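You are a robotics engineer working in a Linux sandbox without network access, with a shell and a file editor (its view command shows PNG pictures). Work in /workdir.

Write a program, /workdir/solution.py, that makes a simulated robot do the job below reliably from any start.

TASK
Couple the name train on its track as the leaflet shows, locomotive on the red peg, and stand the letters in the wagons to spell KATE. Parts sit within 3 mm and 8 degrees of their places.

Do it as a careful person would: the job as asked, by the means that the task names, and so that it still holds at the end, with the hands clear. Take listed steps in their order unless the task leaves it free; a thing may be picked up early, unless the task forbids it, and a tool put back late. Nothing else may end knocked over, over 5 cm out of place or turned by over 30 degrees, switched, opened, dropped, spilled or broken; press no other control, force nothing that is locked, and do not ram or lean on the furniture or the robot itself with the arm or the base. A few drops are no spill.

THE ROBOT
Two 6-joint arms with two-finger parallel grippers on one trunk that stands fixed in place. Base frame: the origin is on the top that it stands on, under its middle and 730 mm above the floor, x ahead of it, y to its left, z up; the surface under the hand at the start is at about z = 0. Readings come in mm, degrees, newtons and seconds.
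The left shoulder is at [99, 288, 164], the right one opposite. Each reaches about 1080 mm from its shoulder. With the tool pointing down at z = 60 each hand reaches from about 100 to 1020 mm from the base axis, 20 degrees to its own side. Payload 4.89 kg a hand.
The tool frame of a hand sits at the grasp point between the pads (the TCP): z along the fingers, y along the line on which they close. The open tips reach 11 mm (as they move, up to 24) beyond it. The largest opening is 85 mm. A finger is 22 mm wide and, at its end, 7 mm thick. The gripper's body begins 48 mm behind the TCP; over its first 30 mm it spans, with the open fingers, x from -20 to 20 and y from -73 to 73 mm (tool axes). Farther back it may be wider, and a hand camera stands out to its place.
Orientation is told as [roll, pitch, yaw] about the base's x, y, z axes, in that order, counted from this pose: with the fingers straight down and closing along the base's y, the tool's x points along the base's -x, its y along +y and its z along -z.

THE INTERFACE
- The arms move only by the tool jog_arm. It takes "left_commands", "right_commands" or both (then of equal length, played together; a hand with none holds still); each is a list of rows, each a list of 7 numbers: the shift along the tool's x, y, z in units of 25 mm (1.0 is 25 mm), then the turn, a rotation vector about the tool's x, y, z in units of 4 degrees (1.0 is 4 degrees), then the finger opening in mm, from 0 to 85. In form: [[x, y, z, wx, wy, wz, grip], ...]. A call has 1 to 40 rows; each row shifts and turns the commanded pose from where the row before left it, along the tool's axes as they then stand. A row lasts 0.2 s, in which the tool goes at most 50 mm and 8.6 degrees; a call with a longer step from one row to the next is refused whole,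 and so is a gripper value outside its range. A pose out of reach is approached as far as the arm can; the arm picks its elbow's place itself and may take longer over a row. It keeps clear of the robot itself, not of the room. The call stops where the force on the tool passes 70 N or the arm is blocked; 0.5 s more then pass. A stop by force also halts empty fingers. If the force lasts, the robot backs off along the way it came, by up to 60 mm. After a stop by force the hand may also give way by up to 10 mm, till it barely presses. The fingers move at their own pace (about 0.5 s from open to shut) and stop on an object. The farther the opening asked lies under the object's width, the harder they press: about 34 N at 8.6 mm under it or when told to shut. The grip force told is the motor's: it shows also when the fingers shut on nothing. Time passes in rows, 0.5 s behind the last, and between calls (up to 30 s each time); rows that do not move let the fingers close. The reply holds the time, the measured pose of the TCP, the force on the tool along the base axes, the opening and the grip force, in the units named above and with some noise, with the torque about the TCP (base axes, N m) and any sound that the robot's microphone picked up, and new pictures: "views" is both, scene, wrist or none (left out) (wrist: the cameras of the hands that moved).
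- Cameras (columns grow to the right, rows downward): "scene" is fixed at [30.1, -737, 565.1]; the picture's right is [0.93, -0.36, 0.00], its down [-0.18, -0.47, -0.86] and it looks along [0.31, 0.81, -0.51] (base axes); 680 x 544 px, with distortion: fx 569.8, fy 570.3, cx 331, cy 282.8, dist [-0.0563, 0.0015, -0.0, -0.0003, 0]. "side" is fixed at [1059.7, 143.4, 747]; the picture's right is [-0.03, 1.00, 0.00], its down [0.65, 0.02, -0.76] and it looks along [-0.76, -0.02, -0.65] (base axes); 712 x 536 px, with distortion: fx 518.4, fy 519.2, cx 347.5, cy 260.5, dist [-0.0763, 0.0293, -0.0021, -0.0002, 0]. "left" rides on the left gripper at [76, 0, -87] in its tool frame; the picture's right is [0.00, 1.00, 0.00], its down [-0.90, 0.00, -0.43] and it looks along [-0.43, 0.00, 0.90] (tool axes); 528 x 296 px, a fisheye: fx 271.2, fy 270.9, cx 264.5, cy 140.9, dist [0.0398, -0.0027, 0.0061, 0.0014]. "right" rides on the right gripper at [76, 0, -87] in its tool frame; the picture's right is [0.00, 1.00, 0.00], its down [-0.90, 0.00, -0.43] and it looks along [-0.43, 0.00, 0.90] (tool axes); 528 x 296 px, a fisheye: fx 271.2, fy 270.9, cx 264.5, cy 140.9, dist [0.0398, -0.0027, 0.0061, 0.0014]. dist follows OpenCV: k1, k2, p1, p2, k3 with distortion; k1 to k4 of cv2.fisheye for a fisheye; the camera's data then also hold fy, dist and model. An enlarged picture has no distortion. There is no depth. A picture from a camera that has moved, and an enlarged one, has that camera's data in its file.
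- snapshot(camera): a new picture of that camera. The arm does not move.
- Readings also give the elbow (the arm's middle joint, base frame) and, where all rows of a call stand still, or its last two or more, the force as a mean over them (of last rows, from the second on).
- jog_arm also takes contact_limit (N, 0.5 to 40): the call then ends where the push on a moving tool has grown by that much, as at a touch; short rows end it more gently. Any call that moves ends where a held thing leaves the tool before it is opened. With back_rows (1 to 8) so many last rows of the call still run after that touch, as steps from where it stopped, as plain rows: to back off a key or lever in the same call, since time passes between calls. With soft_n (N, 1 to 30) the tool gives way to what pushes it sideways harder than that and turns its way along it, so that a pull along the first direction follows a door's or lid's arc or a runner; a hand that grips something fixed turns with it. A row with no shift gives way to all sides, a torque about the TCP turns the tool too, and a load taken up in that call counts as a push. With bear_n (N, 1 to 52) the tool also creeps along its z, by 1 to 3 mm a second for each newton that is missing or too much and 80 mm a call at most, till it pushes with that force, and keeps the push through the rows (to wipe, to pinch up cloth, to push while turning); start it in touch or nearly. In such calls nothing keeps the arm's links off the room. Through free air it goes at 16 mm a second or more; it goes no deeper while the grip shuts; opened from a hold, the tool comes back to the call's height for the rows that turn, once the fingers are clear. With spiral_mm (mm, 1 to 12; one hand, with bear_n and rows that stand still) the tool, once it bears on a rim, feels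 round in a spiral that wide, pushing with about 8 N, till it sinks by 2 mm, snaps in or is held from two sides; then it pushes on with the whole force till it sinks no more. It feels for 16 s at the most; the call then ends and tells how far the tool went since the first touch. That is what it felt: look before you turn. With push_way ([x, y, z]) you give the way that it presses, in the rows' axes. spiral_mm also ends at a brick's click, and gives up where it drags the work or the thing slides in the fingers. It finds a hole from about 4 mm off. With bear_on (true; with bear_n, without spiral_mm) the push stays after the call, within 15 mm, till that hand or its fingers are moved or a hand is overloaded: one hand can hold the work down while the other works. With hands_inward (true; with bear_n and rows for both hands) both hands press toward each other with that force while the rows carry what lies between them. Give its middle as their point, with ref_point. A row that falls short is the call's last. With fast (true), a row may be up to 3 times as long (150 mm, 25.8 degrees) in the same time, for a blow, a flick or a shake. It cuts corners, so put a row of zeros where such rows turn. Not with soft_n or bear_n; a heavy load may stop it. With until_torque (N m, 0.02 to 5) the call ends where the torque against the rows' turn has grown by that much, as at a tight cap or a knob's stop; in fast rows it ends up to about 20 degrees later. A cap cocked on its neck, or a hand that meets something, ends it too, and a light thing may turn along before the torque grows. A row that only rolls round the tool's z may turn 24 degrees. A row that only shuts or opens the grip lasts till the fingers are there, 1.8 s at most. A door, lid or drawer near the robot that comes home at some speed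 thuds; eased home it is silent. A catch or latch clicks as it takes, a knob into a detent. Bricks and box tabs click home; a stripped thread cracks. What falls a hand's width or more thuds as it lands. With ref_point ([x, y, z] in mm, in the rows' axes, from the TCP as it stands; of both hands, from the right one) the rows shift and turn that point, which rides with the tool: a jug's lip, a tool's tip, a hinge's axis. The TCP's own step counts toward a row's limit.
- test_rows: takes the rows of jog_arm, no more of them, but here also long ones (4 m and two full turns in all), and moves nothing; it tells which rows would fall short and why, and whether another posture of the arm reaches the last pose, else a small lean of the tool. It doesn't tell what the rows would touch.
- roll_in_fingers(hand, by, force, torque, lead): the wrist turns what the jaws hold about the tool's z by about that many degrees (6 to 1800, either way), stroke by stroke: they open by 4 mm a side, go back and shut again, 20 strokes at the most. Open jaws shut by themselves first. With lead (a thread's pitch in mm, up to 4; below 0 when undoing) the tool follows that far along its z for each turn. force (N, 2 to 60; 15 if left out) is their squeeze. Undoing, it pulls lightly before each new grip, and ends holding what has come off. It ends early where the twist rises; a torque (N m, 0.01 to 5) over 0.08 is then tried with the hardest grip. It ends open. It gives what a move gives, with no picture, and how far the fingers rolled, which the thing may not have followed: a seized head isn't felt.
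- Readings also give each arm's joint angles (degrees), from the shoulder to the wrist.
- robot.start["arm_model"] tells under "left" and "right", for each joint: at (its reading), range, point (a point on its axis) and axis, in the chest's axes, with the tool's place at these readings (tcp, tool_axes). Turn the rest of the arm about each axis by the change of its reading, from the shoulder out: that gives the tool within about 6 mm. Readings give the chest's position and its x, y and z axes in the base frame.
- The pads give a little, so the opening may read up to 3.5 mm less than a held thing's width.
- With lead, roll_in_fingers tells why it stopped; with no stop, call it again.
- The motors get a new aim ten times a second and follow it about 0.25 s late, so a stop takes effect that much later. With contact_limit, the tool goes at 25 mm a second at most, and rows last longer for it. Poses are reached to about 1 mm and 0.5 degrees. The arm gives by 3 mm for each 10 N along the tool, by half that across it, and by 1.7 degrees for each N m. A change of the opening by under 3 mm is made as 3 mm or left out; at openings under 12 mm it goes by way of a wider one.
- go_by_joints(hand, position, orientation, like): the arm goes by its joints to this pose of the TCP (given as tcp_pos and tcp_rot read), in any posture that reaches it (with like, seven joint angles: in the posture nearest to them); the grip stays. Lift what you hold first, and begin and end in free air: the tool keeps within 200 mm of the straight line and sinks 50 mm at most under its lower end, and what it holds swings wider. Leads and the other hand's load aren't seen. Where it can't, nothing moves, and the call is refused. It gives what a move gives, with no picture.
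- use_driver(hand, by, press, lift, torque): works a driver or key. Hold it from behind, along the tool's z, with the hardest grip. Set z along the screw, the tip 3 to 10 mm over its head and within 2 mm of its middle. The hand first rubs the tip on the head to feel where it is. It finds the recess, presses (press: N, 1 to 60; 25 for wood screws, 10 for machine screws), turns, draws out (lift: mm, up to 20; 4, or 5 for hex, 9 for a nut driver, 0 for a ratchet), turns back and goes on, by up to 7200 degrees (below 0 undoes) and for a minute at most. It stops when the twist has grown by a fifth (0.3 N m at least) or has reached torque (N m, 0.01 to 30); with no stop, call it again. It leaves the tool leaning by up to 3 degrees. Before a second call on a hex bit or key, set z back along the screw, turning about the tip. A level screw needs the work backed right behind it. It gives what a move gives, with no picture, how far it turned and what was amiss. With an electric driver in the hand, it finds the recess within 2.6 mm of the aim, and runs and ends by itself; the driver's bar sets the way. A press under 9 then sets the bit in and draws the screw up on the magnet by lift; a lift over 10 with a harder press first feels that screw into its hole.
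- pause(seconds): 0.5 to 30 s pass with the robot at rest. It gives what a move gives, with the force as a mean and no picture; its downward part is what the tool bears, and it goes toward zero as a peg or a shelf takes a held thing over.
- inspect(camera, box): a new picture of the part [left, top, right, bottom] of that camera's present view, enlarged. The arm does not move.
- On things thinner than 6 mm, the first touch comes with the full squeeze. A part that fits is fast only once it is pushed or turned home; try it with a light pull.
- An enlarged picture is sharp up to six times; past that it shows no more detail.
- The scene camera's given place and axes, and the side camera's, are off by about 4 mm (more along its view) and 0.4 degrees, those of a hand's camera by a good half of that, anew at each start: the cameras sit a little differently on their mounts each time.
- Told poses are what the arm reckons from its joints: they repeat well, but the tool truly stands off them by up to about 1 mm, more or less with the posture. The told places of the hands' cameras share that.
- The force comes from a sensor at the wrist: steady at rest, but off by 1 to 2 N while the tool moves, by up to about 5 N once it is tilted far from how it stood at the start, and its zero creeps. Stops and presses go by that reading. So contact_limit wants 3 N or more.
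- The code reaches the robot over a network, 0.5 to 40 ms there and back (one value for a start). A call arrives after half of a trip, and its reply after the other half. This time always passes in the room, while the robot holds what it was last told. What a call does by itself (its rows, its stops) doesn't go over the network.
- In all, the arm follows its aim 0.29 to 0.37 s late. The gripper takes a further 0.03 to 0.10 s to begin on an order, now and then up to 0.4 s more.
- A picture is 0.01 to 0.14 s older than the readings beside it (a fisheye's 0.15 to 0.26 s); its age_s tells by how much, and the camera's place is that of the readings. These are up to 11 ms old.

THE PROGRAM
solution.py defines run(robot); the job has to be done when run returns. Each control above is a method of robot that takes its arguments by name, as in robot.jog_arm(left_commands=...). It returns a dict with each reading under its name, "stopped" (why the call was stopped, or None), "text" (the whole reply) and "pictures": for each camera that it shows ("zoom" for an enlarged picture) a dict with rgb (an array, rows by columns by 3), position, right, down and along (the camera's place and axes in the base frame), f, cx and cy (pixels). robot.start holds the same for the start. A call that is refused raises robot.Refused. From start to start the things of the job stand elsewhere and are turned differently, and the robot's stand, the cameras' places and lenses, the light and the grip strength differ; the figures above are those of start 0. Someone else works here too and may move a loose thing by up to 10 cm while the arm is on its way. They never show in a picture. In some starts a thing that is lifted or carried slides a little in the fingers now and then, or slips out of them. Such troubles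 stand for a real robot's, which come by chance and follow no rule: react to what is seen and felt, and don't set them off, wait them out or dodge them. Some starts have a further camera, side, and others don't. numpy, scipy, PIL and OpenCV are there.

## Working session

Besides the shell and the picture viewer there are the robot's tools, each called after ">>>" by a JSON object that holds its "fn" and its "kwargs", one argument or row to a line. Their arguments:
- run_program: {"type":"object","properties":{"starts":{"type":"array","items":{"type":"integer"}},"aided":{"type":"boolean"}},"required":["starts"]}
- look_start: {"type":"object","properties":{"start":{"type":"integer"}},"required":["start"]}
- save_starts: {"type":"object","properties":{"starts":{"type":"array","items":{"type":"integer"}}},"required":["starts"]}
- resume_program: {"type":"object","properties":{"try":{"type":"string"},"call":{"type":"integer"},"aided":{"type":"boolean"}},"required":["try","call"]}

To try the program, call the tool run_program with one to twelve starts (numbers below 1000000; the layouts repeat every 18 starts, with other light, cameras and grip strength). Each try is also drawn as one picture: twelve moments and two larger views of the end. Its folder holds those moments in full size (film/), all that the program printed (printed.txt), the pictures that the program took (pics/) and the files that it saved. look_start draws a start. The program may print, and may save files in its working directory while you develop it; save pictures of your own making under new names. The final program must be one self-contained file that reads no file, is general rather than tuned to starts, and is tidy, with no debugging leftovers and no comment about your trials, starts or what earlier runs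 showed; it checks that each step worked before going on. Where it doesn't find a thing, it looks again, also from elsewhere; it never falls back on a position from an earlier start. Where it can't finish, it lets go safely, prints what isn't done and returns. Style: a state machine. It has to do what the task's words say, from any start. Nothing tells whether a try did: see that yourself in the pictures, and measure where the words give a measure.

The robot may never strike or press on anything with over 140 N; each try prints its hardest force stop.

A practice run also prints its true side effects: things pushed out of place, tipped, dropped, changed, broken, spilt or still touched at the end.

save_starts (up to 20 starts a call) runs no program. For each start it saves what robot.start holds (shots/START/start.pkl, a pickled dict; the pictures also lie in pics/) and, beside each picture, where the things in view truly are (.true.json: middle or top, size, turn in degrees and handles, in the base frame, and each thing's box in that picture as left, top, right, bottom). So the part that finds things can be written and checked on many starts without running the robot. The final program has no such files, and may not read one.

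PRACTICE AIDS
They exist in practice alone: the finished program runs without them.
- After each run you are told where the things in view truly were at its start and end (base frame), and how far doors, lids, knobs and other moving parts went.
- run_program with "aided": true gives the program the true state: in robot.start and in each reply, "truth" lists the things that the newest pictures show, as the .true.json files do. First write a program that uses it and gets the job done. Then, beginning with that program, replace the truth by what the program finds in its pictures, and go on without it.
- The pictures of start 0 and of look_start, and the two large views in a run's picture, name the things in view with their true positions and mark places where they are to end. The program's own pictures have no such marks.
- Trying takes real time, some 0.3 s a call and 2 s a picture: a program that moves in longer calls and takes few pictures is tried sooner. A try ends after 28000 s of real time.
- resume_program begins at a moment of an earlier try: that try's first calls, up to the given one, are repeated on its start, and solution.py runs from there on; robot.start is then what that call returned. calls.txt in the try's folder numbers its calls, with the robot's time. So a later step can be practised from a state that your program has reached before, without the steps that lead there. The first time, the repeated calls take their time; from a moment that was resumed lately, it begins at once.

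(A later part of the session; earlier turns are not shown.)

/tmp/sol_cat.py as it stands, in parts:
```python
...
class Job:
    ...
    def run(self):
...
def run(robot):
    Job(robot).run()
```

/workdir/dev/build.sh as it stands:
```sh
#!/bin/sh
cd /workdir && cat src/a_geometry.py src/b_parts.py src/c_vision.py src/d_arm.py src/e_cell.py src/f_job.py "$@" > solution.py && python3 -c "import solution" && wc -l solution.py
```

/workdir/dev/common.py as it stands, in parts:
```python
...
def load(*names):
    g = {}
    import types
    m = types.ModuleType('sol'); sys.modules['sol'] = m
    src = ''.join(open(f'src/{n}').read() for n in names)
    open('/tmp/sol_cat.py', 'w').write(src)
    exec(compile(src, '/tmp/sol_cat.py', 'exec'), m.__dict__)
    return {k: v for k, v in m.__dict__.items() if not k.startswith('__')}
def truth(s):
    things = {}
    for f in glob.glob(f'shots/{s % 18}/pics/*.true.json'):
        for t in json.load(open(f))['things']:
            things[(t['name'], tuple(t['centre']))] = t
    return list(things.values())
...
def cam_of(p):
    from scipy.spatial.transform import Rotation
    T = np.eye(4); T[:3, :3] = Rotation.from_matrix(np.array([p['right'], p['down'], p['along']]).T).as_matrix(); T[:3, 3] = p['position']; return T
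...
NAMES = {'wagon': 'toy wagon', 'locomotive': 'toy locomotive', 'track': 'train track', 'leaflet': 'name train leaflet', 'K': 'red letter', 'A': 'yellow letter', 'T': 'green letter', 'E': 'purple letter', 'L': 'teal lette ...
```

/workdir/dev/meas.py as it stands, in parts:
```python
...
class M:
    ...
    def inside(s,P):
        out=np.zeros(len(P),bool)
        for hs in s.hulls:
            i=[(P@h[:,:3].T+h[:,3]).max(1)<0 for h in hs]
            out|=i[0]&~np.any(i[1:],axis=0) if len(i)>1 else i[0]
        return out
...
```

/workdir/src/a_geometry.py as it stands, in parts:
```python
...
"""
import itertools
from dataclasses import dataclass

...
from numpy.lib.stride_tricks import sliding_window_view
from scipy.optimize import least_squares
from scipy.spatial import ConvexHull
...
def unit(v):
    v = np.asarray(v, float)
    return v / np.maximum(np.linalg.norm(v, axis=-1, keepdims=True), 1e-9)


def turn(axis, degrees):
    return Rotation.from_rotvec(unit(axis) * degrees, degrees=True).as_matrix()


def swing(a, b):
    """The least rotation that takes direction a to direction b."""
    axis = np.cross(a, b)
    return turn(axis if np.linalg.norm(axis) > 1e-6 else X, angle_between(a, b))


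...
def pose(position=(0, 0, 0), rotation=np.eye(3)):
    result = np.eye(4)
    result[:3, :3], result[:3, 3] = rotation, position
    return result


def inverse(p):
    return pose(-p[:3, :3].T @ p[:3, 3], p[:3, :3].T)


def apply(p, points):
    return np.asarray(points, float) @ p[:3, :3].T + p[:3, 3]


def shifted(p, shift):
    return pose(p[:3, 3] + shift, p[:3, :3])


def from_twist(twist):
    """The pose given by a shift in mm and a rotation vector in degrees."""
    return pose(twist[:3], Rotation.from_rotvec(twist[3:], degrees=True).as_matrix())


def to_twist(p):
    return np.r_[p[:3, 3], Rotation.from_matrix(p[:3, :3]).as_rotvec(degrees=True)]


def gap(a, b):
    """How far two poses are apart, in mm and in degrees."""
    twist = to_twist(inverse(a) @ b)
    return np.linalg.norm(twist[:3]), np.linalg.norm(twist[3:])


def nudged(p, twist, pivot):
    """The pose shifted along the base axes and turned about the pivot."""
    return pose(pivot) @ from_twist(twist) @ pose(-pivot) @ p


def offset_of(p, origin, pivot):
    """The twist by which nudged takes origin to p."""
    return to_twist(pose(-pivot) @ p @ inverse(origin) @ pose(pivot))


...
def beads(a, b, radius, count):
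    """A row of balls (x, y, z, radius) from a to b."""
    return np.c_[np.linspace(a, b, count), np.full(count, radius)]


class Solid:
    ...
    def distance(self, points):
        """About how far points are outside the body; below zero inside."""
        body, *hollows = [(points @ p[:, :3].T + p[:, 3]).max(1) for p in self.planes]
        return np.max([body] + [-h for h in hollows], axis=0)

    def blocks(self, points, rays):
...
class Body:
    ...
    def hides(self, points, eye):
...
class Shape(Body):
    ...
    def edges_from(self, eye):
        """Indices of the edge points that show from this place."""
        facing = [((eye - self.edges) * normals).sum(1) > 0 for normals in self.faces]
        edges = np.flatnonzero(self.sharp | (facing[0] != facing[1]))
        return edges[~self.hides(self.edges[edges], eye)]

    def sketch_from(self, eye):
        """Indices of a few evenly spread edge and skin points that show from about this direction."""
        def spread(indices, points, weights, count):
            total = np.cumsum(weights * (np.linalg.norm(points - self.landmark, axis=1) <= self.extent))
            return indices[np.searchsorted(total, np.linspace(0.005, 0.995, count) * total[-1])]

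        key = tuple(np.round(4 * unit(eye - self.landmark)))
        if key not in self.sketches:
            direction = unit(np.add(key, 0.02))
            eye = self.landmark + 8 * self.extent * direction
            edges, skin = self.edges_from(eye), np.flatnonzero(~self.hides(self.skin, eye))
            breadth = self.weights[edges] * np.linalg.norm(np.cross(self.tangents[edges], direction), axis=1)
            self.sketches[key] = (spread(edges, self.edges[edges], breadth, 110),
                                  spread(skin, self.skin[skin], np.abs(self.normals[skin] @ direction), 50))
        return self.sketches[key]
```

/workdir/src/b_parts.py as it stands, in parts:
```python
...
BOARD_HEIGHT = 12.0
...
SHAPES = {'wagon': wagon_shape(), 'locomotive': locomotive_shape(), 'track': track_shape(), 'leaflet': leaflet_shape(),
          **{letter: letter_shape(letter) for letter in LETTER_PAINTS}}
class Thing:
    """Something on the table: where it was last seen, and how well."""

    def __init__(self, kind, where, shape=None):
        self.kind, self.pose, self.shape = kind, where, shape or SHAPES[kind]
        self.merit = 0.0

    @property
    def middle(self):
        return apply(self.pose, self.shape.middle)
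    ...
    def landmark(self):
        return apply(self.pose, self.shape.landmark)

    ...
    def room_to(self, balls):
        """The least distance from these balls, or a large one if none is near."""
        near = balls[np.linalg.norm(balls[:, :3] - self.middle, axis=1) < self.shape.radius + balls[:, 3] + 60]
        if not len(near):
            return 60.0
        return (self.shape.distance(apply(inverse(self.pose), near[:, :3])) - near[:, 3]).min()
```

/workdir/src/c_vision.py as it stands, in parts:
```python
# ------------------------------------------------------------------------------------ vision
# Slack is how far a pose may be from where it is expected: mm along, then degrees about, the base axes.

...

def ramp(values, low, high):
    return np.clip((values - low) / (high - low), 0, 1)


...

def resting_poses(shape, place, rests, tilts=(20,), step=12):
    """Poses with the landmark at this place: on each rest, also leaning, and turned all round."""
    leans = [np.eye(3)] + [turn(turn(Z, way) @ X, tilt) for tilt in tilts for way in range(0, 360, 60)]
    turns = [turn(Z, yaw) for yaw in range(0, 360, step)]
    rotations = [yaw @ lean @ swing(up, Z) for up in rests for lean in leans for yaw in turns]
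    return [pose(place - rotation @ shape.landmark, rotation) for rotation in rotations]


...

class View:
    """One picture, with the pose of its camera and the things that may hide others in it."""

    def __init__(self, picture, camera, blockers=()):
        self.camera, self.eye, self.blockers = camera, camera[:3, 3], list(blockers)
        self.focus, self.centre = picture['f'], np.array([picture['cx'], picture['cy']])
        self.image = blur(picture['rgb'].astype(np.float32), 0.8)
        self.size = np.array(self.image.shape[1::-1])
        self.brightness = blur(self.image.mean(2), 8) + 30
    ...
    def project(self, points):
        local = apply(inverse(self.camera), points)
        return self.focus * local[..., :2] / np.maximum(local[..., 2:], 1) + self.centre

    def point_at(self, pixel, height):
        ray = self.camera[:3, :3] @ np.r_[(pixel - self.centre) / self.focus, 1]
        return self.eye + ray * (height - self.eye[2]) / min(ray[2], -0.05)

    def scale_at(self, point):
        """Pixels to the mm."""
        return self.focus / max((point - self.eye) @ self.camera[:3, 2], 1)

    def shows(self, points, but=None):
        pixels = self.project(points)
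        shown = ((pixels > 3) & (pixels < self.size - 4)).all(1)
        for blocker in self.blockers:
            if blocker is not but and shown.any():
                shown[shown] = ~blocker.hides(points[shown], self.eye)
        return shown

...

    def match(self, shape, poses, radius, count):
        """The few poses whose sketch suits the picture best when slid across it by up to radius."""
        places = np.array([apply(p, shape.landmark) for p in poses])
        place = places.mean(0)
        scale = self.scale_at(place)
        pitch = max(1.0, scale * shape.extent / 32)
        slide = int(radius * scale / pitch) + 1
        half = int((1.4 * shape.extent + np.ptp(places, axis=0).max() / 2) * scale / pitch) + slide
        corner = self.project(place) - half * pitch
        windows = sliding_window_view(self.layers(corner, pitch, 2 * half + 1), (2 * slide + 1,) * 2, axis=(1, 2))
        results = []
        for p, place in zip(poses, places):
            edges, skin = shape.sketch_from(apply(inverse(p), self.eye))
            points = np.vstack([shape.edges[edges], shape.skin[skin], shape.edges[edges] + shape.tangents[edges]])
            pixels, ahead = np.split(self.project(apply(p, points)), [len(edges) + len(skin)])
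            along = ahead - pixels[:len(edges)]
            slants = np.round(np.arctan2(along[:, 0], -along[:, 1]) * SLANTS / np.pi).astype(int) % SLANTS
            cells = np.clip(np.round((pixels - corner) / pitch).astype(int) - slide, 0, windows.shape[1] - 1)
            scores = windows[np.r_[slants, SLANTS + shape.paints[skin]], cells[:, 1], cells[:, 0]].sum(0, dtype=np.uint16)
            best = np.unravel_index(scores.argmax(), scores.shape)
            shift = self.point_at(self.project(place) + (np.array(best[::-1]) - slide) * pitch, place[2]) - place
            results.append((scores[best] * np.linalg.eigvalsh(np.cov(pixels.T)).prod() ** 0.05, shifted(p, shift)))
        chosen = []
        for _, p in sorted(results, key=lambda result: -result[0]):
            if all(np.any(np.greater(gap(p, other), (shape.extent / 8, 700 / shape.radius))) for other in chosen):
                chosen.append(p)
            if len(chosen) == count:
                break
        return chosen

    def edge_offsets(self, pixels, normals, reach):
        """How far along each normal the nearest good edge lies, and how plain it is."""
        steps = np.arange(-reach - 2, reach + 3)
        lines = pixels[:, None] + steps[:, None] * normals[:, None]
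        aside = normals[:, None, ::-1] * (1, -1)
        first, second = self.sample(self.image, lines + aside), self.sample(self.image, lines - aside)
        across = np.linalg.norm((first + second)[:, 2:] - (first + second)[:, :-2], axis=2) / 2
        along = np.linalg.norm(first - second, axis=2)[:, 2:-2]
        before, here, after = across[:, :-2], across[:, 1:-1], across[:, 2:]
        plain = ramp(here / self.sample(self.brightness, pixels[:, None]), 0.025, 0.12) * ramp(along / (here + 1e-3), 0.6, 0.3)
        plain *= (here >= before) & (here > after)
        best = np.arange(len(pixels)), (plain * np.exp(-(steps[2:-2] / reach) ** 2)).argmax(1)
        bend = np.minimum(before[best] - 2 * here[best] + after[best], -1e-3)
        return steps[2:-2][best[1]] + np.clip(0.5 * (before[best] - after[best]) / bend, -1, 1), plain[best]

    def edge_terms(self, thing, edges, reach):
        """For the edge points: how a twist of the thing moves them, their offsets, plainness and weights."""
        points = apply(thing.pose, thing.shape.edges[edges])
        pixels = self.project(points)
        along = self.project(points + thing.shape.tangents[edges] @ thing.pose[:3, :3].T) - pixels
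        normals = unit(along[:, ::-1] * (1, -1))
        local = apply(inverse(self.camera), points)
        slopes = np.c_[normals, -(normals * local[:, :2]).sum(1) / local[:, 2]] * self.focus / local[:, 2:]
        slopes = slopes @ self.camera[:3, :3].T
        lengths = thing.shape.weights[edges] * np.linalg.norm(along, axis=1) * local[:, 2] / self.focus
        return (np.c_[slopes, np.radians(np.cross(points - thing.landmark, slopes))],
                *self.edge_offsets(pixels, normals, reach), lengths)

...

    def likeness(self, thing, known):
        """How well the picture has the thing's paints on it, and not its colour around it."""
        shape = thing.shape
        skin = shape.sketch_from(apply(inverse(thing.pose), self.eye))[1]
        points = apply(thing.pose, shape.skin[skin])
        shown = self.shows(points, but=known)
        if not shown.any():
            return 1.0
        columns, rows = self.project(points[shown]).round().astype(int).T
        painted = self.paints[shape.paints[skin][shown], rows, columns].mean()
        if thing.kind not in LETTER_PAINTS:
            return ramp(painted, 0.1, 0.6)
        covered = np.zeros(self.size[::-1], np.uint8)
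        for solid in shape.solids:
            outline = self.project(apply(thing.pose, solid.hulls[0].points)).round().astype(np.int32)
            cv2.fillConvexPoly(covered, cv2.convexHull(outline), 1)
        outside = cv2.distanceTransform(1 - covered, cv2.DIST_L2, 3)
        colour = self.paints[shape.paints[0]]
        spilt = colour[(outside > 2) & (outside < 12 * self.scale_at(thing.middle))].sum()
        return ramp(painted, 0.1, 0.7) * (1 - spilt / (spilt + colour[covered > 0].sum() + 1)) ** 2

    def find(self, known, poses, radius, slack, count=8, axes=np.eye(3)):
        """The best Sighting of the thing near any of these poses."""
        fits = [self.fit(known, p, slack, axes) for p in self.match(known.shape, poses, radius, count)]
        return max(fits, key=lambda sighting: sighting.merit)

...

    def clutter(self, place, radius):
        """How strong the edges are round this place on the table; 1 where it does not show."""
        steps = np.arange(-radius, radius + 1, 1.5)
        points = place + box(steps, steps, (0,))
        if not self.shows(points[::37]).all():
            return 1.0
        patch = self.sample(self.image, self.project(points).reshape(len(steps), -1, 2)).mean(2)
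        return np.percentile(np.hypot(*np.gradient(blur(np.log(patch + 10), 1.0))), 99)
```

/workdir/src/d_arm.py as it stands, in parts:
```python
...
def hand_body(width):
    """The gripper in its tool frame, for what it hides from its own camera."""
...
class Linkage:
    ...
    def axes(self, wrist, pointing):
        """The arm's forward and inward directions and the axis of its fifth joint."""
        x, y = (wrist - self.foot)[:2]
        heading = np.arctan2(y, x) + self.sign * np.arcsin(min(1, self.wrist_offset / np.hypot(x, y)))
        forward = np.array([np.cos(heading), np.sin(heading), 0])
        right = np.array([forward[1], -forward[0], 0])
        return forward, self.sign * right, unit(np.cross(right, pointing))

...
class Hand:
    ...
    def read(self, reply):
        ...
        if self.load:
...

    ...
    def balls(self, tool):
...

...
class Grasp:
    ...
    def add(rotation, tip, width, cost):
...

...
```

```bash
cd /workdir && python3 - <<'EOF'
p='src/a_geometry.py'; s=open(p).read()
s=s.replace('''        """About how far points are outside the body; below zero inside."""
        body, *hollows = [(points @ p[:, :3].T + p[:, 3]).max(1) for p in self.planes]
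        return np.max([body] + [-h for h in hollows], axis=0)
''','''        """About how far points are outside the body, rather too little; below zero inside."""
        body, *hollows = [points @ p[:, :3].T + p[:, 3] for p in self.planes]
        most, slant = body.max(1, keepdims=True), (self.planes[0][body.argmax(1), :3] @ self.planes[0][:, :3].T)
        beyond = ((body - slant * most) / np.sqrt(np.maximum(1 - slant ** 2, 1e-3))).max(1)
        outside = np.where(most[:, 0] > 0, np.hypot(most[:, 0], beyond.clip(0)), most[:, 0])
        return np.max([outside] + [-hollow.max(1) for hollow in hollows], axis=0)
''')
s=s.replace('''def to_twist(p):
    return np.r_[p[:3, 3], Rotation.from_matrix(p[:3, :3]).as_rotvec(degrees=True)]
''','''def to_twist(p):
    return np.concatenate([p[:3, 3], Rotation.from_matrix(p[:3, :3]).as_rotvec(degrees=True)])
''')
s=s.replace('''    twist = to_twist(inverse(a) @ b)
    return np.linalg.norm(twist[:3]), np.linalg.norm(twist[3:])
''','''    cosine = ((a[:3, :3] * b[:3, :3]).sum() - 1) / 2
    return np.linalg.norm(a[:3, 3] - b[:3, 3]), np.degrees(np.arccos(min(max(cosine, -1), 1)))
''')
s=s.replace('''    return Rotation.from_rotvec(unit(axis) * degrees, degrees=True).as_matrix()
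''','''    return cv2.Rodrigues(unit(axis) * np.radians(degrees))[0]
''')
s=s.replace('''    return pose(twist[:3], Rotation.from_rotvec(twist[3:], degrees=True).as_matrix())''','''    return pose(twist[:3], cv2.Rodrigues(np.radians(twist[3:]))[0])''')
s=s.replace('''    return np.c_[np.linspace(a, b, count), np.full(count, radius)]
''','''    balls = np.full((count, 4), float(radius))
    balls[:, :3] = a + np.outer(np.arange(count) / (count - 1), np.subtract(b, a))
    return balls
''')
s=s.replace("import itertools\n","import functools\nimport itertools\n")
open(p,'w').write(s)

p='src/b_parts.py'; s=open(p).read()
s=s.replace('''        self.merit = 0.0
''','''        self.merit, self.spread = 0.0, None
''').replace('"""Something on the table: where it was last seen, and how well."""','"""Something on the table: where it was last seen, how well it matched, and the spread of that pose."""')
s=s.replace("self.shape.radius + balls[:, 3] + 60]","self.shape.radius + balls[:, 3] + 40]").replace("return 60.0","return 40.0")
open(p,'w').write(s)

p='src/c_vision.py'; s=open(p).read()
s=s[:s.index('# Slack is')]+'''# A spread is the covariance of a twist about a thing's landmark: mm along, then degrees about, the base axes.

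SLANTS = 12
GOOD_ENOUGH = 0.36


def spread_of(slack, axes=np.eye(3)):
    """The spread of a pose that may be off by so much along and about these axes."""
    both = np.kron(np.eye(2), axes)
    return both @ np.diag(np.square(slack, dtype=float)) @ both.T


LOOSE = spread_of([20, 20, 8, 15, 15, 20])
LEVEL = spread_of([20, 20, 2, 0.3, 0.3, 10])
ARM_ERROR = spread_of([0.4, 0.4, 0.4, 0.1, 0.1, 0.1])


'''+s[s.index('def ramp'):]
a=s.index('def resting_poses'); b=s.index('class View:')
s=s[:a]+'''@functools.cache
def resting_poses(kind):
    """Poses about the landmark: on each of its rests, turned all round, and a loose part also leaning."""
    shape = SHAPES[kind]
    leans = [np.eye(3)] + [turn(turn(Z, way) @ X, 20) for way in range(0, 360, 60) if kind != 'track']
    turns = [turn(Z, yaw) for yaw in range(0, 360, 2 if kind == 'track' else 12)]
    rotations = [yaw @ lean @ swing(up, Z) for up in shape.rests for lean in leans for yaw in turns]
    return np.array([pose(-rotation @ shape.landmark, rotation) for rotation in rotations])


'''+s[b:]
a=s.index('    def match('); b=s.index('    def edge_offsets')
s=s[:a]+'''    def match(self, shape, poses, radius, count):
        """The few poses whose sketch suits the picture best when slid over the table by up to radius."""
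        rotations, origins = np.asarray(poses)[:, :3, :3], np.asarray(poses)[:, :3, 3]
        places = rotations @ shape.landmark + origins
        scale = self.scale_at(places.mean(0))
        pitch = max(1.0, scale * shape.extent / 32)
        slide = int(radius * scale / pitch) + 1
        half = int((1.4 * shape.extent + np.ptp(places, axis=0).max() / 2) * scale / pitch) + slide
        corner = self.project(places.mean(0)) - half * pitch
        windows = sliding_window_view(self.layers(corner, pitch, 2 * half + 1), (2 * slide + 1,) * 2, axis=(1, 2))

        directions = unit(np.einsum('nij,ni->nj', rotations, self.eye - places))
        edges, skin = map(np.array, zip(*(shape.sketch_from(tuple(key)) for key in np.round(4 * directions))))
        points = np.hstack([shape.edges[edges], shape.skin[skin], shape.edges[edges] + shape.tangents[edges]])
        pixels, ahead = np.split(self.project(points @ rotations.swapaxes(1, 2) + origins[:, None]), [-edges.shape[1]], axis=1)
        along = ahead - pixels[:, :edges.shape[1]]
        slants = np.round(np.arctan2(along[..., 0], -along[..., 1]) * SLANTS / np.pi).astype(int) % SLANTS
        layers = np.hstack([slants, SLANTS + shape.paints[skin]])
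        cells = np.clip(np.round((pixels - corner) / pitch).astype(int) - slide, 0, windows.shape[1] - 1)
        scores = np.array([windows[layer, cell[:, 1], cell[:, 0]].sum(0, dtype=np.uint16).ravel() for layer, cell in zip(layers, cells)])
        centred = pixels - pixels.mean(1, keepdims=True)
        areas = np.linalg.det(centred.swapaxes(1, 2) @ centred)

        chosen = []
        for i in np.argsort(-(scores.max(1) * areas ** 0.05)):
            slid = (np.array(divmod(scores[i].argmax(), 2 * slide + 1)[::-1]) - slide) * pitch
            p = shifted(poses[i], self.point_at(self.project(places[i]) + slid, places[i, 2]) - places[i])
            if all(np.any(np.greater(gap(p, other), (shape.extent / 8, 700 / shape.radius))) for other in chosen):
                chosen.append(p)
            if len(chosen) == count:
                break
        return chosen

'''+s[b:]
a=s.index('    def edge_terms('); b=s.index('    def likeness')
s=s[:a]+'''    def edge_terms(self, thing, edges):
        """Of edge points: their pixels and normals, how a twist moves them, and the length they stand for."""
        points = apply(thing.pose, thing.shape.edges[edges])
        pixels = self.project(points)
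        along = self.project(points + thing.shape.tangents[edges] @ thing.pose[:3, :3].T) - pixels
        normals = unit(along[:, ::-1] * (1, -1))
        local = apply(inverse(self.camera), points)
        slopes = np.column_stack([normals, -(normals * local[:, :2]).sum(1) / local[:, 2]]) * self.focus / local[:, 2:]
        slopes = slopes @ self.camera[:3, :3].T
        lengths = thing.shape.weights[edges] * np.linalg.norm(along, axis=1) * local[:, 2] / self.focus
        return pixels, normals, np.hstack([slopes, np.radians(np.cross(points - thing.landmark, slopes))]), lengths

    def draw_on(self, thing, edges, reaches, start, spread):
        """Moves the thing so that these edges meet those of the picture; tells what share of them do."""
        stiffness = np.linalg.inv(spread)
        for reach in reaches:
            pixels, normals, slopes, lengths = self.edge_terms(thing, edges)
            offsets, plain = self.edge_offsets(pixels, normals, reach)
            weights = lengths * plain / (1 + (3 * offsets / reach) ** 2) / reach ** 2
            # Blur makes a thing seem a little larger or smaller, so that is given a term of its own.
            slopes = np.column_stack([slopes, slopes[:, :3] @ (thing.landmark - self.eye)])
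            information = slopes.T @ (weights[:, None] * slopes) + block_diag(stiffness, 0.006 ** -2)
            pull = slopes.T @ (weights * offsets) - np.append(stiffness @ offset_of(thing.pose, start, thing.landmark), 0)
            thing.pose = nudged(thing.pose, np.linalg.solve(information, pull)[:6], thing.landmark)
        thing.spread = np.linalg.inv(information)[:6, :6]
        met = plain * np.exp(-(offsets / 1.3) ** 2)
        return np.sqrt(abs(np.linalg.det(normals.T * (lengths * met) @ normals)) / (np.linalg.det(normals.T * lengths @ normals) + 1))

    def widest_reach(self, thing):
        return int(np.clip(0.1 * min(thing.shape.extent, 120) * self.scale_at(thing.landmark), 5, 16))

    def fit(self, known, spread, start=None):
        """The thing as this picture shows it, given that it lies within the spread of the start pose."""
        start = known.pose if start is None else start
        thing = Thing(known.kind, start)
        widest = min(self.widest_reach(thing), 3 + int(2.5 * np.sqrt(spread.diagonal()[:3].max()) * self.scale_at(thing.landmark)))
        for reaches in ((widest, widest, widest * 2 // 3 + 1, widest // 2 + 2), (4, 3, 3, 3)):
            edges = thing.shape.edges_from(apply(inverse(thing.pose), self.eye))
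            shown = self.shows(apply(thing.pose, thing.shape.edges[edges]), but=known)
            if shown.sum() < 25:
                return thing
            met = self.draw_on(thing, edges[shown], reaches, start, spread)
        thing.shown = shown.mean()
        thing.merit = met * self.likeness(thing, known)
        return thing

'''+s[b:]
s=s.replace("skin = shape.sketch_from(apply(inverse(thing.pose), self.eye))[1]","skin = shape.sketch_from(tuple(np.round(4 * unit((self.eye - thing.landmark) @ thing.pose[:3, :3]))))[1]")
a=s.index('    def find('); b=s.index('    def clutter')
s=s[:a]+'''    def find(self, known, poses, radius, spread, count=8):
        """The thing as best fitted near any of these poses."""
        trials = []
        for start in self.match(known.shape, poses, radius, count):
            thing = Thing(known.kind, start)
            edges = thing.shape.sketch_from(tuple(np.round(4 * unit((self.eye - thing.landmark) @ start[:3, :3]))))[0]
            widest = self.widest_reach(thing)
            trials.append((self.draw_on(thing, edges, (widest, widest // 2 + 2, 4, 3), start, spread / 2), thing.pose))
        trials.sort(key=lambda trial: -trial[0])
        fits = [self.fit(known, spread, p) for met, p in trials[:4] if met >= 0.7 * trials[0][0]]
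        return max(fits, key=lambda thing: thing.merit * min(1, thing.shown + 0.3))

    def discover(self, kind):
        """All things of this kind that show."""
        spread, radius, least = (LEVEL, 12, 0.15) if kind == 'track' else (LOOSE, 22, 0.6)
        spots = self.spots(kind, SHAPES[kind].landmark[2] + (0 if kind == 'track' else BOARD_HEIGHT / 2))
        things = [self.find(Thing(kind, None), pose(spot) @ resting_poses(kind), radius, spread) for spot in spots]
        for thing in things:
            thing.merit *= min(1, thing.shown + 0.7 - least)
        return [thing for thing in things if thing.merit > GOOD_ENOUGH and thing.shown > least]

'''+s[b:]
open(p,'w').write(s)

p='src/a_geometry.py'; s=open(p).read()
s=s.replace("from scipy.optimize","from scipy.linalg import block_diag\nfrom scipy.optimize")
a=s.index('    def sketch_from')
s=s[:a]+'''    def sketch_from(self, direction):
        """Indices of a few evenly spread edge and skin points that show from this direction, a tuple."""
        def pick(indices, points, weights, count):
            total = np.cumsum(weights * (np.linalg.norm(points - self.landmark, axis=1) <= self.extent))
            return indices[np.searchsorted(total, np.linspace(0.005, 0.995, count) * total[-1])]

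        if direction not in self.sketches:
            ray = unit(np.add(direction, 0.02))
            eye = self.landmark + 8 * self.extent * ray
            edges, skin = self.edges_from(eye), np.flatnonzero(self.normals @ ray > 0)
            skin = skin[~self.hides(self.skin[skin], eye)]
            breadths = self.weights[edges] * np.linalg.norm(np.cross(self.tangents[edges], ray), axis=1)
            self.sketches[direction] = (pick(edges, self.edges[edges], breadths, 110),
                                        pick(skin, self.skin[skin], self.normals[skin] @ ray, 50))
        return self.sketches[direction]
'''
open(p,'w').write(s)
p='src/b_parts.py'; s=open(p).read()
s=s.replace("self.merit, self.spread = 0.0, None","self.merit, self.shown, self.spread = 0.0, 0.0, None")
s=s.replace('"""Something on the table: where it was last seen, how well it matched, and the spread of that pose."""','''"""Something on the table as last seen: how well it matched, what share of it showed, its pose's spread."""''')
open(p,'w').write(s)
EOF
cat > dev/v_survey.py <<'EOF'
import sys; sys.path.insert(0,'dev')
from common import *
g=load('a_geometry.py','b_parts.py','c_vision.py','d_arm.py'); globals().update(g)
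sys.modules['sol'].GOOD_ENOUGH=0.25
ims=[]; kinds=sys.argv[1].split(',')
def main():
  for s in map(int,sys.argv[2:]):
    d=pickle.load(open(f'runs/006_start{s}/out.pkl','rb')); T=truth(s)
    t=[t for t in T if t['name']=='name train leaflet'][0]
    R=turn(Z,t['yaw']); lf=Thing('leaflet',pose(np.array(t['centre'])-R@SHAPES['leaflet'].middle,R))
    t0=time.time(); out=[]; seen=set(); false=[]
    for vi,v in enumerate(d['views'][1:],1):
        view=View(v['pic'],cam_of(v['pic']),[lf,Thing('hand',v['tool'],hand_body(85))]); th=[]; tx=[]
        for kind in kinds:
            for f in view.discover(kind):
                c=[t for t in T if t['name']==NAMES[kind]]
                if not c: continue
                t=min(c,key=lambda t:np.linalg.norm(t['centre']-f.middle))
                e=f.middle-t['centre']; R=f.pose[:3,:3]
                dy=(np.degrees(np.arctan2(R[1,0],R[0,0]))-t['yaw']+180)%360-180; dt=f.tilt-t['tilt']
                if kind in 'AT': dy=(dy+90)%180-90
                ok=np.linalg.norm(e)<14 and abs(dy)<8 and abs(dt)<8
                if ok: out.append(f'{kind[0]}{f.merit*100:.0f}'); seen.add(tuple(t['centre']))
                elif np.linalg.norm(e)<30: false.append(f'~{vi}{kind[0]}{f.merit:.2f}/{f.shown:.1f}({dy:.0f},{dt:.0f})')
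                else: false.append(f'!{vi}{kind[0]}{f.merit:.2f}/{f.shown:.1f}')
                th.append(f); tx.append(f'{f.merit:.2f}')
    print(s,f'{time.time()-t0:.0f}s',*out); print('   BAD',*false,'MISSED',[(t['name'],t['centre']) for t in T if t['name'] in [NAMES[k] for k in kinds] and tuple(t['centre']) not in seen])
import cProfile,pstats
cProfile.run('main()','/tmp/prof'); pstats.Stats('/tmp/prof').sort_stats('cumtime').print_stats(22)
EOF
python3 dev/v_survey.py wagon,locomotive,track,K,A,T,E,L,N 3 13 0 4 5 7 9 12 14 | cut -c1-200
```

```text
3 20s w66 w65 w64 w70 w65 w55 w67 w54 l74 l63 T90 N68 t76 t82 K67 A62 N69
   BAD !7T0.29/0.9 ~7E0.27/0.7(2,19) ~8E0.85/1.0(179,1) !9N0.32/1.0 ~10T0.65/1.0(-1,15) MISSED [('purple letter', [378.0, -308.0, 30.0])]
13 15s t79 l57 w64 l50 w68 w55 w65 w65 t89 K60 T72 E71 N73 K78 E67 L62 L74 A73 T66
   BAD MISSED []
0 18s w69 w68 t71 w70 w69 w67 w67 w73 t90 T74 N46 K77 E63 L81 N63 A62 L81 A74
   BAD !7T0.27/1.0 !7T0.30/1.0 !8N0.42/1.0 MISSED [('toy locomotive', [562.0, 325.0, 33.0])]
4 14s w54 w65 w67 w67 w61 w62 l62 l62 K63 T67 E61 N63 E61 t64 L74 A69 T71 L74
   BAD MISSED []
5 12s t84 t81 w66 w68 w55 l76 w63 w68 w69 t60 K69 T68 E67 N73 E66 A81 T76
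   BAD MISSED []
7 15s l60 t82 w57 t71 w71 w69 w68 w70 w65 l58 t71 K68 T64 E66 N75 E67 w63 L78 A73 T76 L81
   BAD MISSED []
9 15s w65 t79 w69 w64 l59 t58 w67 w67 w65 w66 K78 T90 E63 N71 K65 L70 A67 T72 L58
   BAD !9N0.30/0.9 ~10K0.48/1.0(4,10) MISSED []
12 16s t84 w64 t82 w69 w68 w68 l49 t60 w67 w59 l53 K55 T91 E57 N64 K59 E82 K58 L63 A57 T64 L70 N66
   BAD ~4w0.25/0.8(180,3) !7T0.26/1.0 !8N0.37/0.9 !9N0.26/1.0 !10T0.25/1.0 MISSED []
14 16s w67 w69 w66 w69 w63 l63 t91 T65 N67 K75 E61 L68 N69 A64 L69 A46
   BAD MISSED []
Mon Dec 28 10:27:44 2026    /tmp/prof

         17701304 function calls (17701294 primitive calls) in 140.965 seconds

   Ordered by: cumulative time
   List reduced from 401 to 22 due to restriction <22>

   ncalls  tottime  percall  cumtime  percall filename:lineno(function)
        1    0.000    0.000  140.965  140.965 {built-in method builtins.exec}
        1    0.000    0.000  140.965  140.965 <string>:1(<module>)
        1    0.045    0.045  140.965  140.965 /workdir/dev/v_survey.py:6(main)
      810    0.071    0.000  133.344    0.165 /tmp/sol_cat.py:595(discover)
      462    0.189    0.000  120.966    0.262 /tmp/sol_cat.py:583(find)
      462   27.731    0.060   61.686    0.134 /tmp/sol_cat.py:468(match)
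     6344    2.007    0.000   46.973    0.007 /tmp/sol_cat.py:528(draw_on)
     1325    0.166    0.000   39.151    0.030 /tmp/sol_cat.py:547(fit)
  1120089   27.637    0.000   27.637    0.000 {method 'reduce' of 'numpy.ufunc' objects}
    25376    8.439    0.000   19.814    0.001 /tmp/sol_cat.py:501(edge_offsets)
   584774    0.455    0.000   17.566    0.000 {method 'sum' of 'numpy.ndarray' objects}
    14952    1.590    0.000   13.141    0.001 /tmp/sol_cat.py:156(hides)
      810    0.492    0.001   11.421    0.014 /tmp/sol_cat.py:439(spots)
    25376    2.524    0.000   10.351    0.000 /tmp/sol_cat.py:516(edge_terms)
     4282    0.413    0.000    9.457    0.002 /tmp/sol_cat.py:223(edges_from)
     7266    0.016    0.000    9.112    0.001 /tmp/sol_cat.py:377(blur)
     7266    9.096    0.001    9.096    0.001 {GaussianBlur}
    64585    3.930    0.000    7.310    0.000 /tmp/sol_cat.py:416(project)
       90    0.032    0.000    7.013    0.078 /tmp/sol_cat.py:394(__init__)
   327282    0.577    0.000    6.906    0.000 /tmp/sol_cat.py:480(<genexpr>)
    25376    0.282    0.000    6.615    0.000 /tmp/sol_cat.py:87(offset_of)
```

```bash
cd /workdir && ls -la . src dev && wc -l src/*.py && cat src/a_geometry.py
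```

```text
.:
total 112
drwxr-xr-x  8 agent agent  4096 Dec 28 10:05 .
drwxr-xr-x 22 root  root   4096 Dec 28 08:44 ..
drwxr-xr-x  2 agent agent  4096 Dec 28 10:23 dev
drwxr-xr-x  2 agent agent  4096 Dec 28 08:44 pics
drwxr-xr-x 16 agent agent  4096 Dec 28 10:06 runs
drwxr-xr-x 20 agent agent  4096 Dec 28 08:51 shots
-rw-r--r--  1 agent agent 75947 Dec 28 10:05 solution.py
drwxr-xr-x  2 agent agent  4096 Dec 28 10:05 src
drwxr-xr-x  3 agent agent  4096 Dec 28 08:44 start0

dev:
total 10736
drwxr-xr-x 2 agent agent    4096 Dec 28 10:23 .
drwxr-xr-x 8 agent agent    4096 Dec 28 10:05 ..
-rw-r--r-- 1 agent agent 1991450 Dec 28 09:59 a.png
-rw-r--r-- 1 agent agent    2004 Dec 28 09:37 an_reach.py
-rw-r--r-- 1 agent agent    1453 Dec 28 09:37 an_reach2.py
-rw-r--r-- 1 agent agent    1151 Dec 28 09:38 an_reach3.py
-rw-r--r-- 1 agent agent  145361 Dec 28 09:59 b.png
-rwxr-xr-x 1 agent agent     190 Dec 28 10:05 build.sh
-rw-r--r-- 1 agent agent    1972 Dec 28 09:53 common.py
-rw-r--r-- 1 agent agent    2501 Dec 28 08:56 lib0.py
-rw-r--r-- 1 agent agent    2146 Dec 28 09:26 loco_fit.pkl
-rw-r--r-- 1 agent agent 4326043 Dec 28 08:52 m0.png
-rw-r--r-- 1 agent agent 4421689 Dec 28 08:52 m1.png
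-rw-r--r-- 1 agent agent    1560 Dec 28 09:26 m_let.py
-rw-r--r-- 1 agent agent    2436 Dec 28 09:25 m_wagon.py
-rw-r--r-- 1 agent agent    7204 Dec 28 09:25 meas.py
-rw-r--r-- 1 agent agent     606 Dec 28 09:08 mont.py
-rw-r--r-- 1 agent agent    2057 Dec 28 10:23 o_plan.py
-rw-r--r-- 1 agent agent     729 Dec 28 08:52 summ.py
-rw-r--r-- 1 agent agent    2882 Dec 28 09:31 t_reach.py
-rw-r--r-- 1 agent agent    2858 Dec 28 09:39 t_survey.py
-rw-r--r-- 1 agent agent    5824 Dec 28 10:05 trace.py
-rw-r--r-- 1 agent agent    1610 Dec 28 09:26 track_fit.pkl
-rw-r--r-- 1 agent agent     911 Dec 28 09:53 v_leaflet.py
-rw-r--r-- 1 agent agent    1869 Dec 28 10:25 v_survey.py
-rw-r--r-- 1 agent agent    1745 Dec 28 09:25 wagon_fit.pkl

src:
total 88
drwxr-xr-x 2 agent agent  4096 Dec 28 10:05 .
drwxr-xr-x 8 agent agent  4096 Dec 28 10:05 ..
-rw-r--r-- 1 agent agent 10572 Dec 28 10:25 a_geometry.py
-rw-r--r-- 1 agent agent  5229 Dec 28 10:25 b_parts.py
-rw-r--r-- 1 agent agent 15496 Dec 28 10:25 c_vision.py
-rw-r--r-- 1 agent agent 14234 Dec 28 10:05 d_arm.py
-rw-r--r-- 1 agent agent  8147 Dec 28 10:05 e_cell.py
-rw-r--r-- 1 agent agent 18364 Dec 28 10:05 f_job.py
  243 src/a_geometry.py
  109 src/b_parts.py
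  259 src/c_vision.py
  280 src/d_arm.py
  149 src/e_cell.py
  393 src/f_job.py
 1433 total
"""Builds the name train: the locomotive on the red peg, four wagons behind it, then K, A, T and E.

Every part is found by fitting a model of its edges and colours to pictures of the hand cameras.
A state machine takes one part after the other from where it lies to its place, and looks at the
result of each step before it goes on. Lengths are in mm; a pose is a 4 x 4 matrix.
"""
import functools
import itertools
from dataclasses import dataclass

import cv2
import numpy as np
from numpy.lib.stride_tricks import sliding_window_view
from scipy.linalg import block_diag
from scipy.optimize import least_squares
from scipy.spatial import ConvexHull
from scipy.spatial.distance import cdist
from scipy.spatial.transform import Rotation

X, Y, Z = np.eye(3)

# Of each colour: its hue, how far the hue may be off, and its least saturation.
COLOURS = {'red': (2, 14, 0.55), 'wood': (37, 12, 0.3), 'yellow': (50, 14, 0.52), 'green': (124, 26, 0.28),
           'teal': (182, 18, 0.4), 'blue': (219, 16, 0.45), 'purple': (270, 22, 0.28), 'pink': (343, 17, 0.22)}
PAINTS = ['white', 'black', *COLOURS]


# ---------------------------------------------------------------------------------- geometry

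def unit(v):
    v = np.asarray(v, float)
    return v / np.maximum(np.linalg.norm(v, axis=-1, keepdims=True), 1e-9)


def turn(axis, degrees):
    return cv2.Rodrigues(unit(axis) * np.radians(degrees))[0]


def swing(a, b):
    """The least rotation that takes direction a to direction b."""
    axis = np.cross(a, b)
    return turn(axis if np.linalg.norm(axis) > 1e-6 else X, angle_between(a, b))


def angle_between(a, b):
    return np.degrees(np.arccos(np.clip(unit(a) @ unit(b), -1, 1)))


def pose(position=(0, 0, 0), rotation=np.eye(3)):
    result = np.eye(4)
    result[:3, :3], result[:3, 3] = rotation, position
    return result


def inverse(p):
    return pose(-p[:3, :3].T @ p[:3, 3], p[:3, :3].T)


def apply(p, points):
    return np.asarray(points, float) @ p[:3, :3].T + p[:3, 3]


def shifted(p, shift):
    return pose(p[:3, 3] + shift, p[:3, :3])


def from_twist(twist):
    """The pose given by a shift in mm and a rotation vector in degrees."""
    return pose(twist[:3], cv2.Rodrigues(np.radians(twist[3:]))[0])


def to_twist(p):
    return np.concatenate([p[:3, 3], Rotation.from_matrix(p[:3, :3]).as_rotvec(degrees=True)])


def gap(a, b):
    """How far two poses are apart, in mm and in degrees."""
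    cosine = ((a[:3, :3] * b[:3, :3]).sum() - 1) / 2
    return np.linalg.norm(a[:3, 3] - b[:3, 3]), np.degrees(np.arccos(min(max(cosine, -1), 1)))


def nudged(p, twist, pivot):
    """The pose shifted along the base axes and turned about the pivot."""
    return pose(pivot) @ from_twist(twist) @ pose(-pivot) @ p


def offset_of(p, origin, pivot):
    """The twist by which nudged takes origin to p."""
    return to_twist(pose(-pivot) @ p @ inverse(origin) @ pose(pivot))


def box(xs, ys, zs):
    return np.array(list(itertools.product(xs, ys, zs)), float)


def lathe(axis, centre, profile, sides=20):
    """Corners of a round body about axis 0, 1 or 2; the profile lists (height, radius)."""
    angles = np.arange(sides) * 2 * np.pi / sides
    points = [(r * np.cos(a), r * np.sin(a), h) for h, r in profile for a in angles]
    return np.roll(points, axis - 2, axis=1) + centre


def beads(a, b, radius, count):
    """A row of balls (x, y, z, radius) from a to b."""
    balls = np.full((count, 4), float(radius))
    balls[:, :3] = a + np.outer(np.arange(count) / (count - 1), np.subtract(b, a))
    return balls


class Solid:
    """A convex body of one paint, less any convex hollows."""

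    def __init__(self, paint, corners, *hollows):
        self.paint = paint
        self.hulls = [ConvexHull(points) for points in (corners, *hollows)]
        self.planes = [np.unique(hull.equations.round(6), axis=0) for hull in self.hulls]
        self.middle = (corners.min(0) + corners.max(0)) / 2
        self.radius = np.linalg.norm(corners - self.middle, axis=1).max()

    def distance(self, points):
        """About how far points are outside the body, rather too little; below zero inside."""
        body, *hollows = [points @ p[:, :3].T + p[:, 3] for p in self.planes]
        most, slant = body.max(1, keepdims=True), (self.planes[0][body.argmax(1), :3] @ self.planes[0][:, :3].T)
        beyond = ((body - slant * most) / np.sqrt(np.maximum(1 - slant ** 2, 1e-3))).max(1)
        outside = np.where(most[:, 0] > 0, np.hypot(most[:, 0], beyond.clip(0)), most[:, 0])
        return np.max([outside] + [-hollow.max(1) for hollow in hollows], axis=0)

    def blocks(self, points, rays):
        """Whether the rays that leave these points pass through the body."""
        def span(planes, grown):
            slope = rays @ planes[:, :3].T
            slope[np.abs(slope) < 1e-9] = 1e-9
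            reach = (grown - points @ planes[:, :3].T - planes[:, 3]) / slope
            return np.where(slope < 0, reach, 0).max(1).clip(0), np.where(slope > 0, reach, 1e9).min(1)

        enter, leave = span(self.planes[0], -0.08)
        blocked = leave > enter
        for planes in self.planes[1:]:
            hollow_enter, hollow_leave = span(planes, 0.08)
            blocked &= (hollow_enter > enter) | (hollow_leave < leave)
        return blocked


class Body:
    """Several solids that stand in the way of hands and of sight."""

    def __init__(self, solids):
        self.solids = solids
        self.corners = np.vstack([s.hulls[0].points for s in solids])
        self.middle = (self.corners.min(0) + self.corners.max(0)) / 2
        self.radius = np.linalg.norm(self.corners - self.middle, axis=1).max()

    def distance(self, points):
        return np.min([s.distance(points) for s in self.solids], axis=0)

    def hides(self, points, eye):
        def passing(part):
            offsets = part.middle - points
            return (offsets ** 2).sum(1) - (offsets * rays).sum(1) ** 2 < part.radius ** 2

        rays = unit(eye - points)
        hidden = np.zeros(len(points), bool)
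        for solid in self.solids if passing(self).any() else ():
            near = passing(solid) & ~hidden
            if near.any():
                hidden[near] = solid.blocks(points[near], rays[near])
        return hidden


class Shape(Body):
    """A body with points along its edges and on its skin, by which it is known in a picture.

    It is searched for by what lies within extent of its landmark; rests lists the directions that
    can point up when it lies at rest.
    """

    def __init__(self, solids, spacing, rests, landmark=None, extent=None):
        super().__init__(solids)
        self.rests = unit(rests)
        self.landmark = self.middle if landmark is None else np.array(landmark, float)
        self.extent = extent or self.radius
        self.sample_edges(spacing)
        self.sample_skin(2 * spacing)
        self.sketches = {}

    def sample_edges(self, spacing):
        rows = []
        for hull in (hull for solid in self.solids for hull in solid.hulls):
            normals = hull.equations[:, :3]
            for face, neighbours in enumerate(hull.neighbors):
                for corner, other in enumerate(neighbours):
                    if other > face and normals[face] @ normals[other] < 0.9999:
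                        a, b = hull.points[np.delete(hull.simplices[face], corner)]
                        count = max(1, round(np.linalg.norm(b - a) / spacing))
                        weight = np.linalg.norm(b - a) / count / spacing
                        rows += [np.r_[a + (b - a) * (i + 0.5) / count, unit(b - a), normals[face], normals[other], weight]
                                 for i in range(count)]
        rows = np.array(rows)
        points, tangents, first, second = np.split(rows[:, :12], 4, axis=1)
        sharp = (first * second).sum(1) < 0.7
        across = np.cross(tangents, first)
        filled = np.mean([self.distance(points + 0.2 * (np.cos(a) * first + np.sin(a) * across)) < 0
                          for a in (np.arange(24) + 0.5) * np.pi / 12], axis=0)
        real = (filled > 0.05) & (filled < 0.95) & np.where(sharp, np.abs(filled - 0.5) > 0.07, filled < 0.6)
        self.edges, self.tangents, self.weights = points[real], tangents[real], rows[real, 12]
        self.faces, self.sharp = (first[real], second[real]), sharp[real]

    def sample_skin(self, spacing):
        random = np.random.default_rng(0)
        rows, paints = [], []
        for solid in self.solids:
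            hull = solid.hulls[0]
            triangles = hull.points[hull.simplices]
            areas = np.linalg.norm(np.cross(*(triangles[:, 1:] - triangles[:, :1]).swapaxes(0, 1)), axis=1)
            faces = random.choice(len(areas), int(hull.area / spacing ** 2) + 1, p=areas / areas.sum())
            shares = random.dirichlet(np.ones(3), len(faces))
            rows.append(np.c_[np.einsum('ij,ijk->ik', shares, triangles[faces]), hull.equations[faces, :3]])
            paints += [PAINTS.index(solid.paint)] * len(faces)
        rows = np.vstack(rows)
        outside = np.abs(self.distance(rows[:, :3])) < 0.01
        self.skin, self.normals, self.paints = rows[outside, :3], rows[outside, 3:], np.array(paints)[outside]

    def edges_from(self, eye):
        """Indices of the edge points that show from this place."""
        facing = [((eye - self.edges) * normals).sum(1) > 0 for normals in self.faces]
        edges = np.flatnonzero(self.sharp | (facing[0] != facing[1]))
        return edges[~self.hides(self.edges[edges], eye)]

    def sketch_from(self, direction):
        """Indices of a few evenly spread edge and skin points that show from this direction, a tuple."""
        def pick(indices, points, weights, count):
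            total = np.cumsum(weights * (np.linalg.norm(points - self.landmark, axis=1) <= self.extent))
            return indices[np.searchsorted(total, np.linspace(0.005, 0.995, count) * total[-1])]

        if direction not in self.sketches:
            ray = unit(np.add(direction, 0.02))
            eye = self.landmark + 8 * self.extent * ray
            edges, skin = self.edges_from(eye), np.flatnonzero(self.normals @ ray > 0)
            skin = skin[~self.hides(self.skin[skin], eye)]
            breadths = self.weights[edges] * np.linalg.norm(np.cross(self.tangents[edges], ray), axis=1)
            self.sketches[direction] = (pick(edges, self.edges[edges], breadths, 110),
                                        pick(skin, self.skin[skin], self.normals[skin] @ ray, 50))
        return self.sketches[direction]
```

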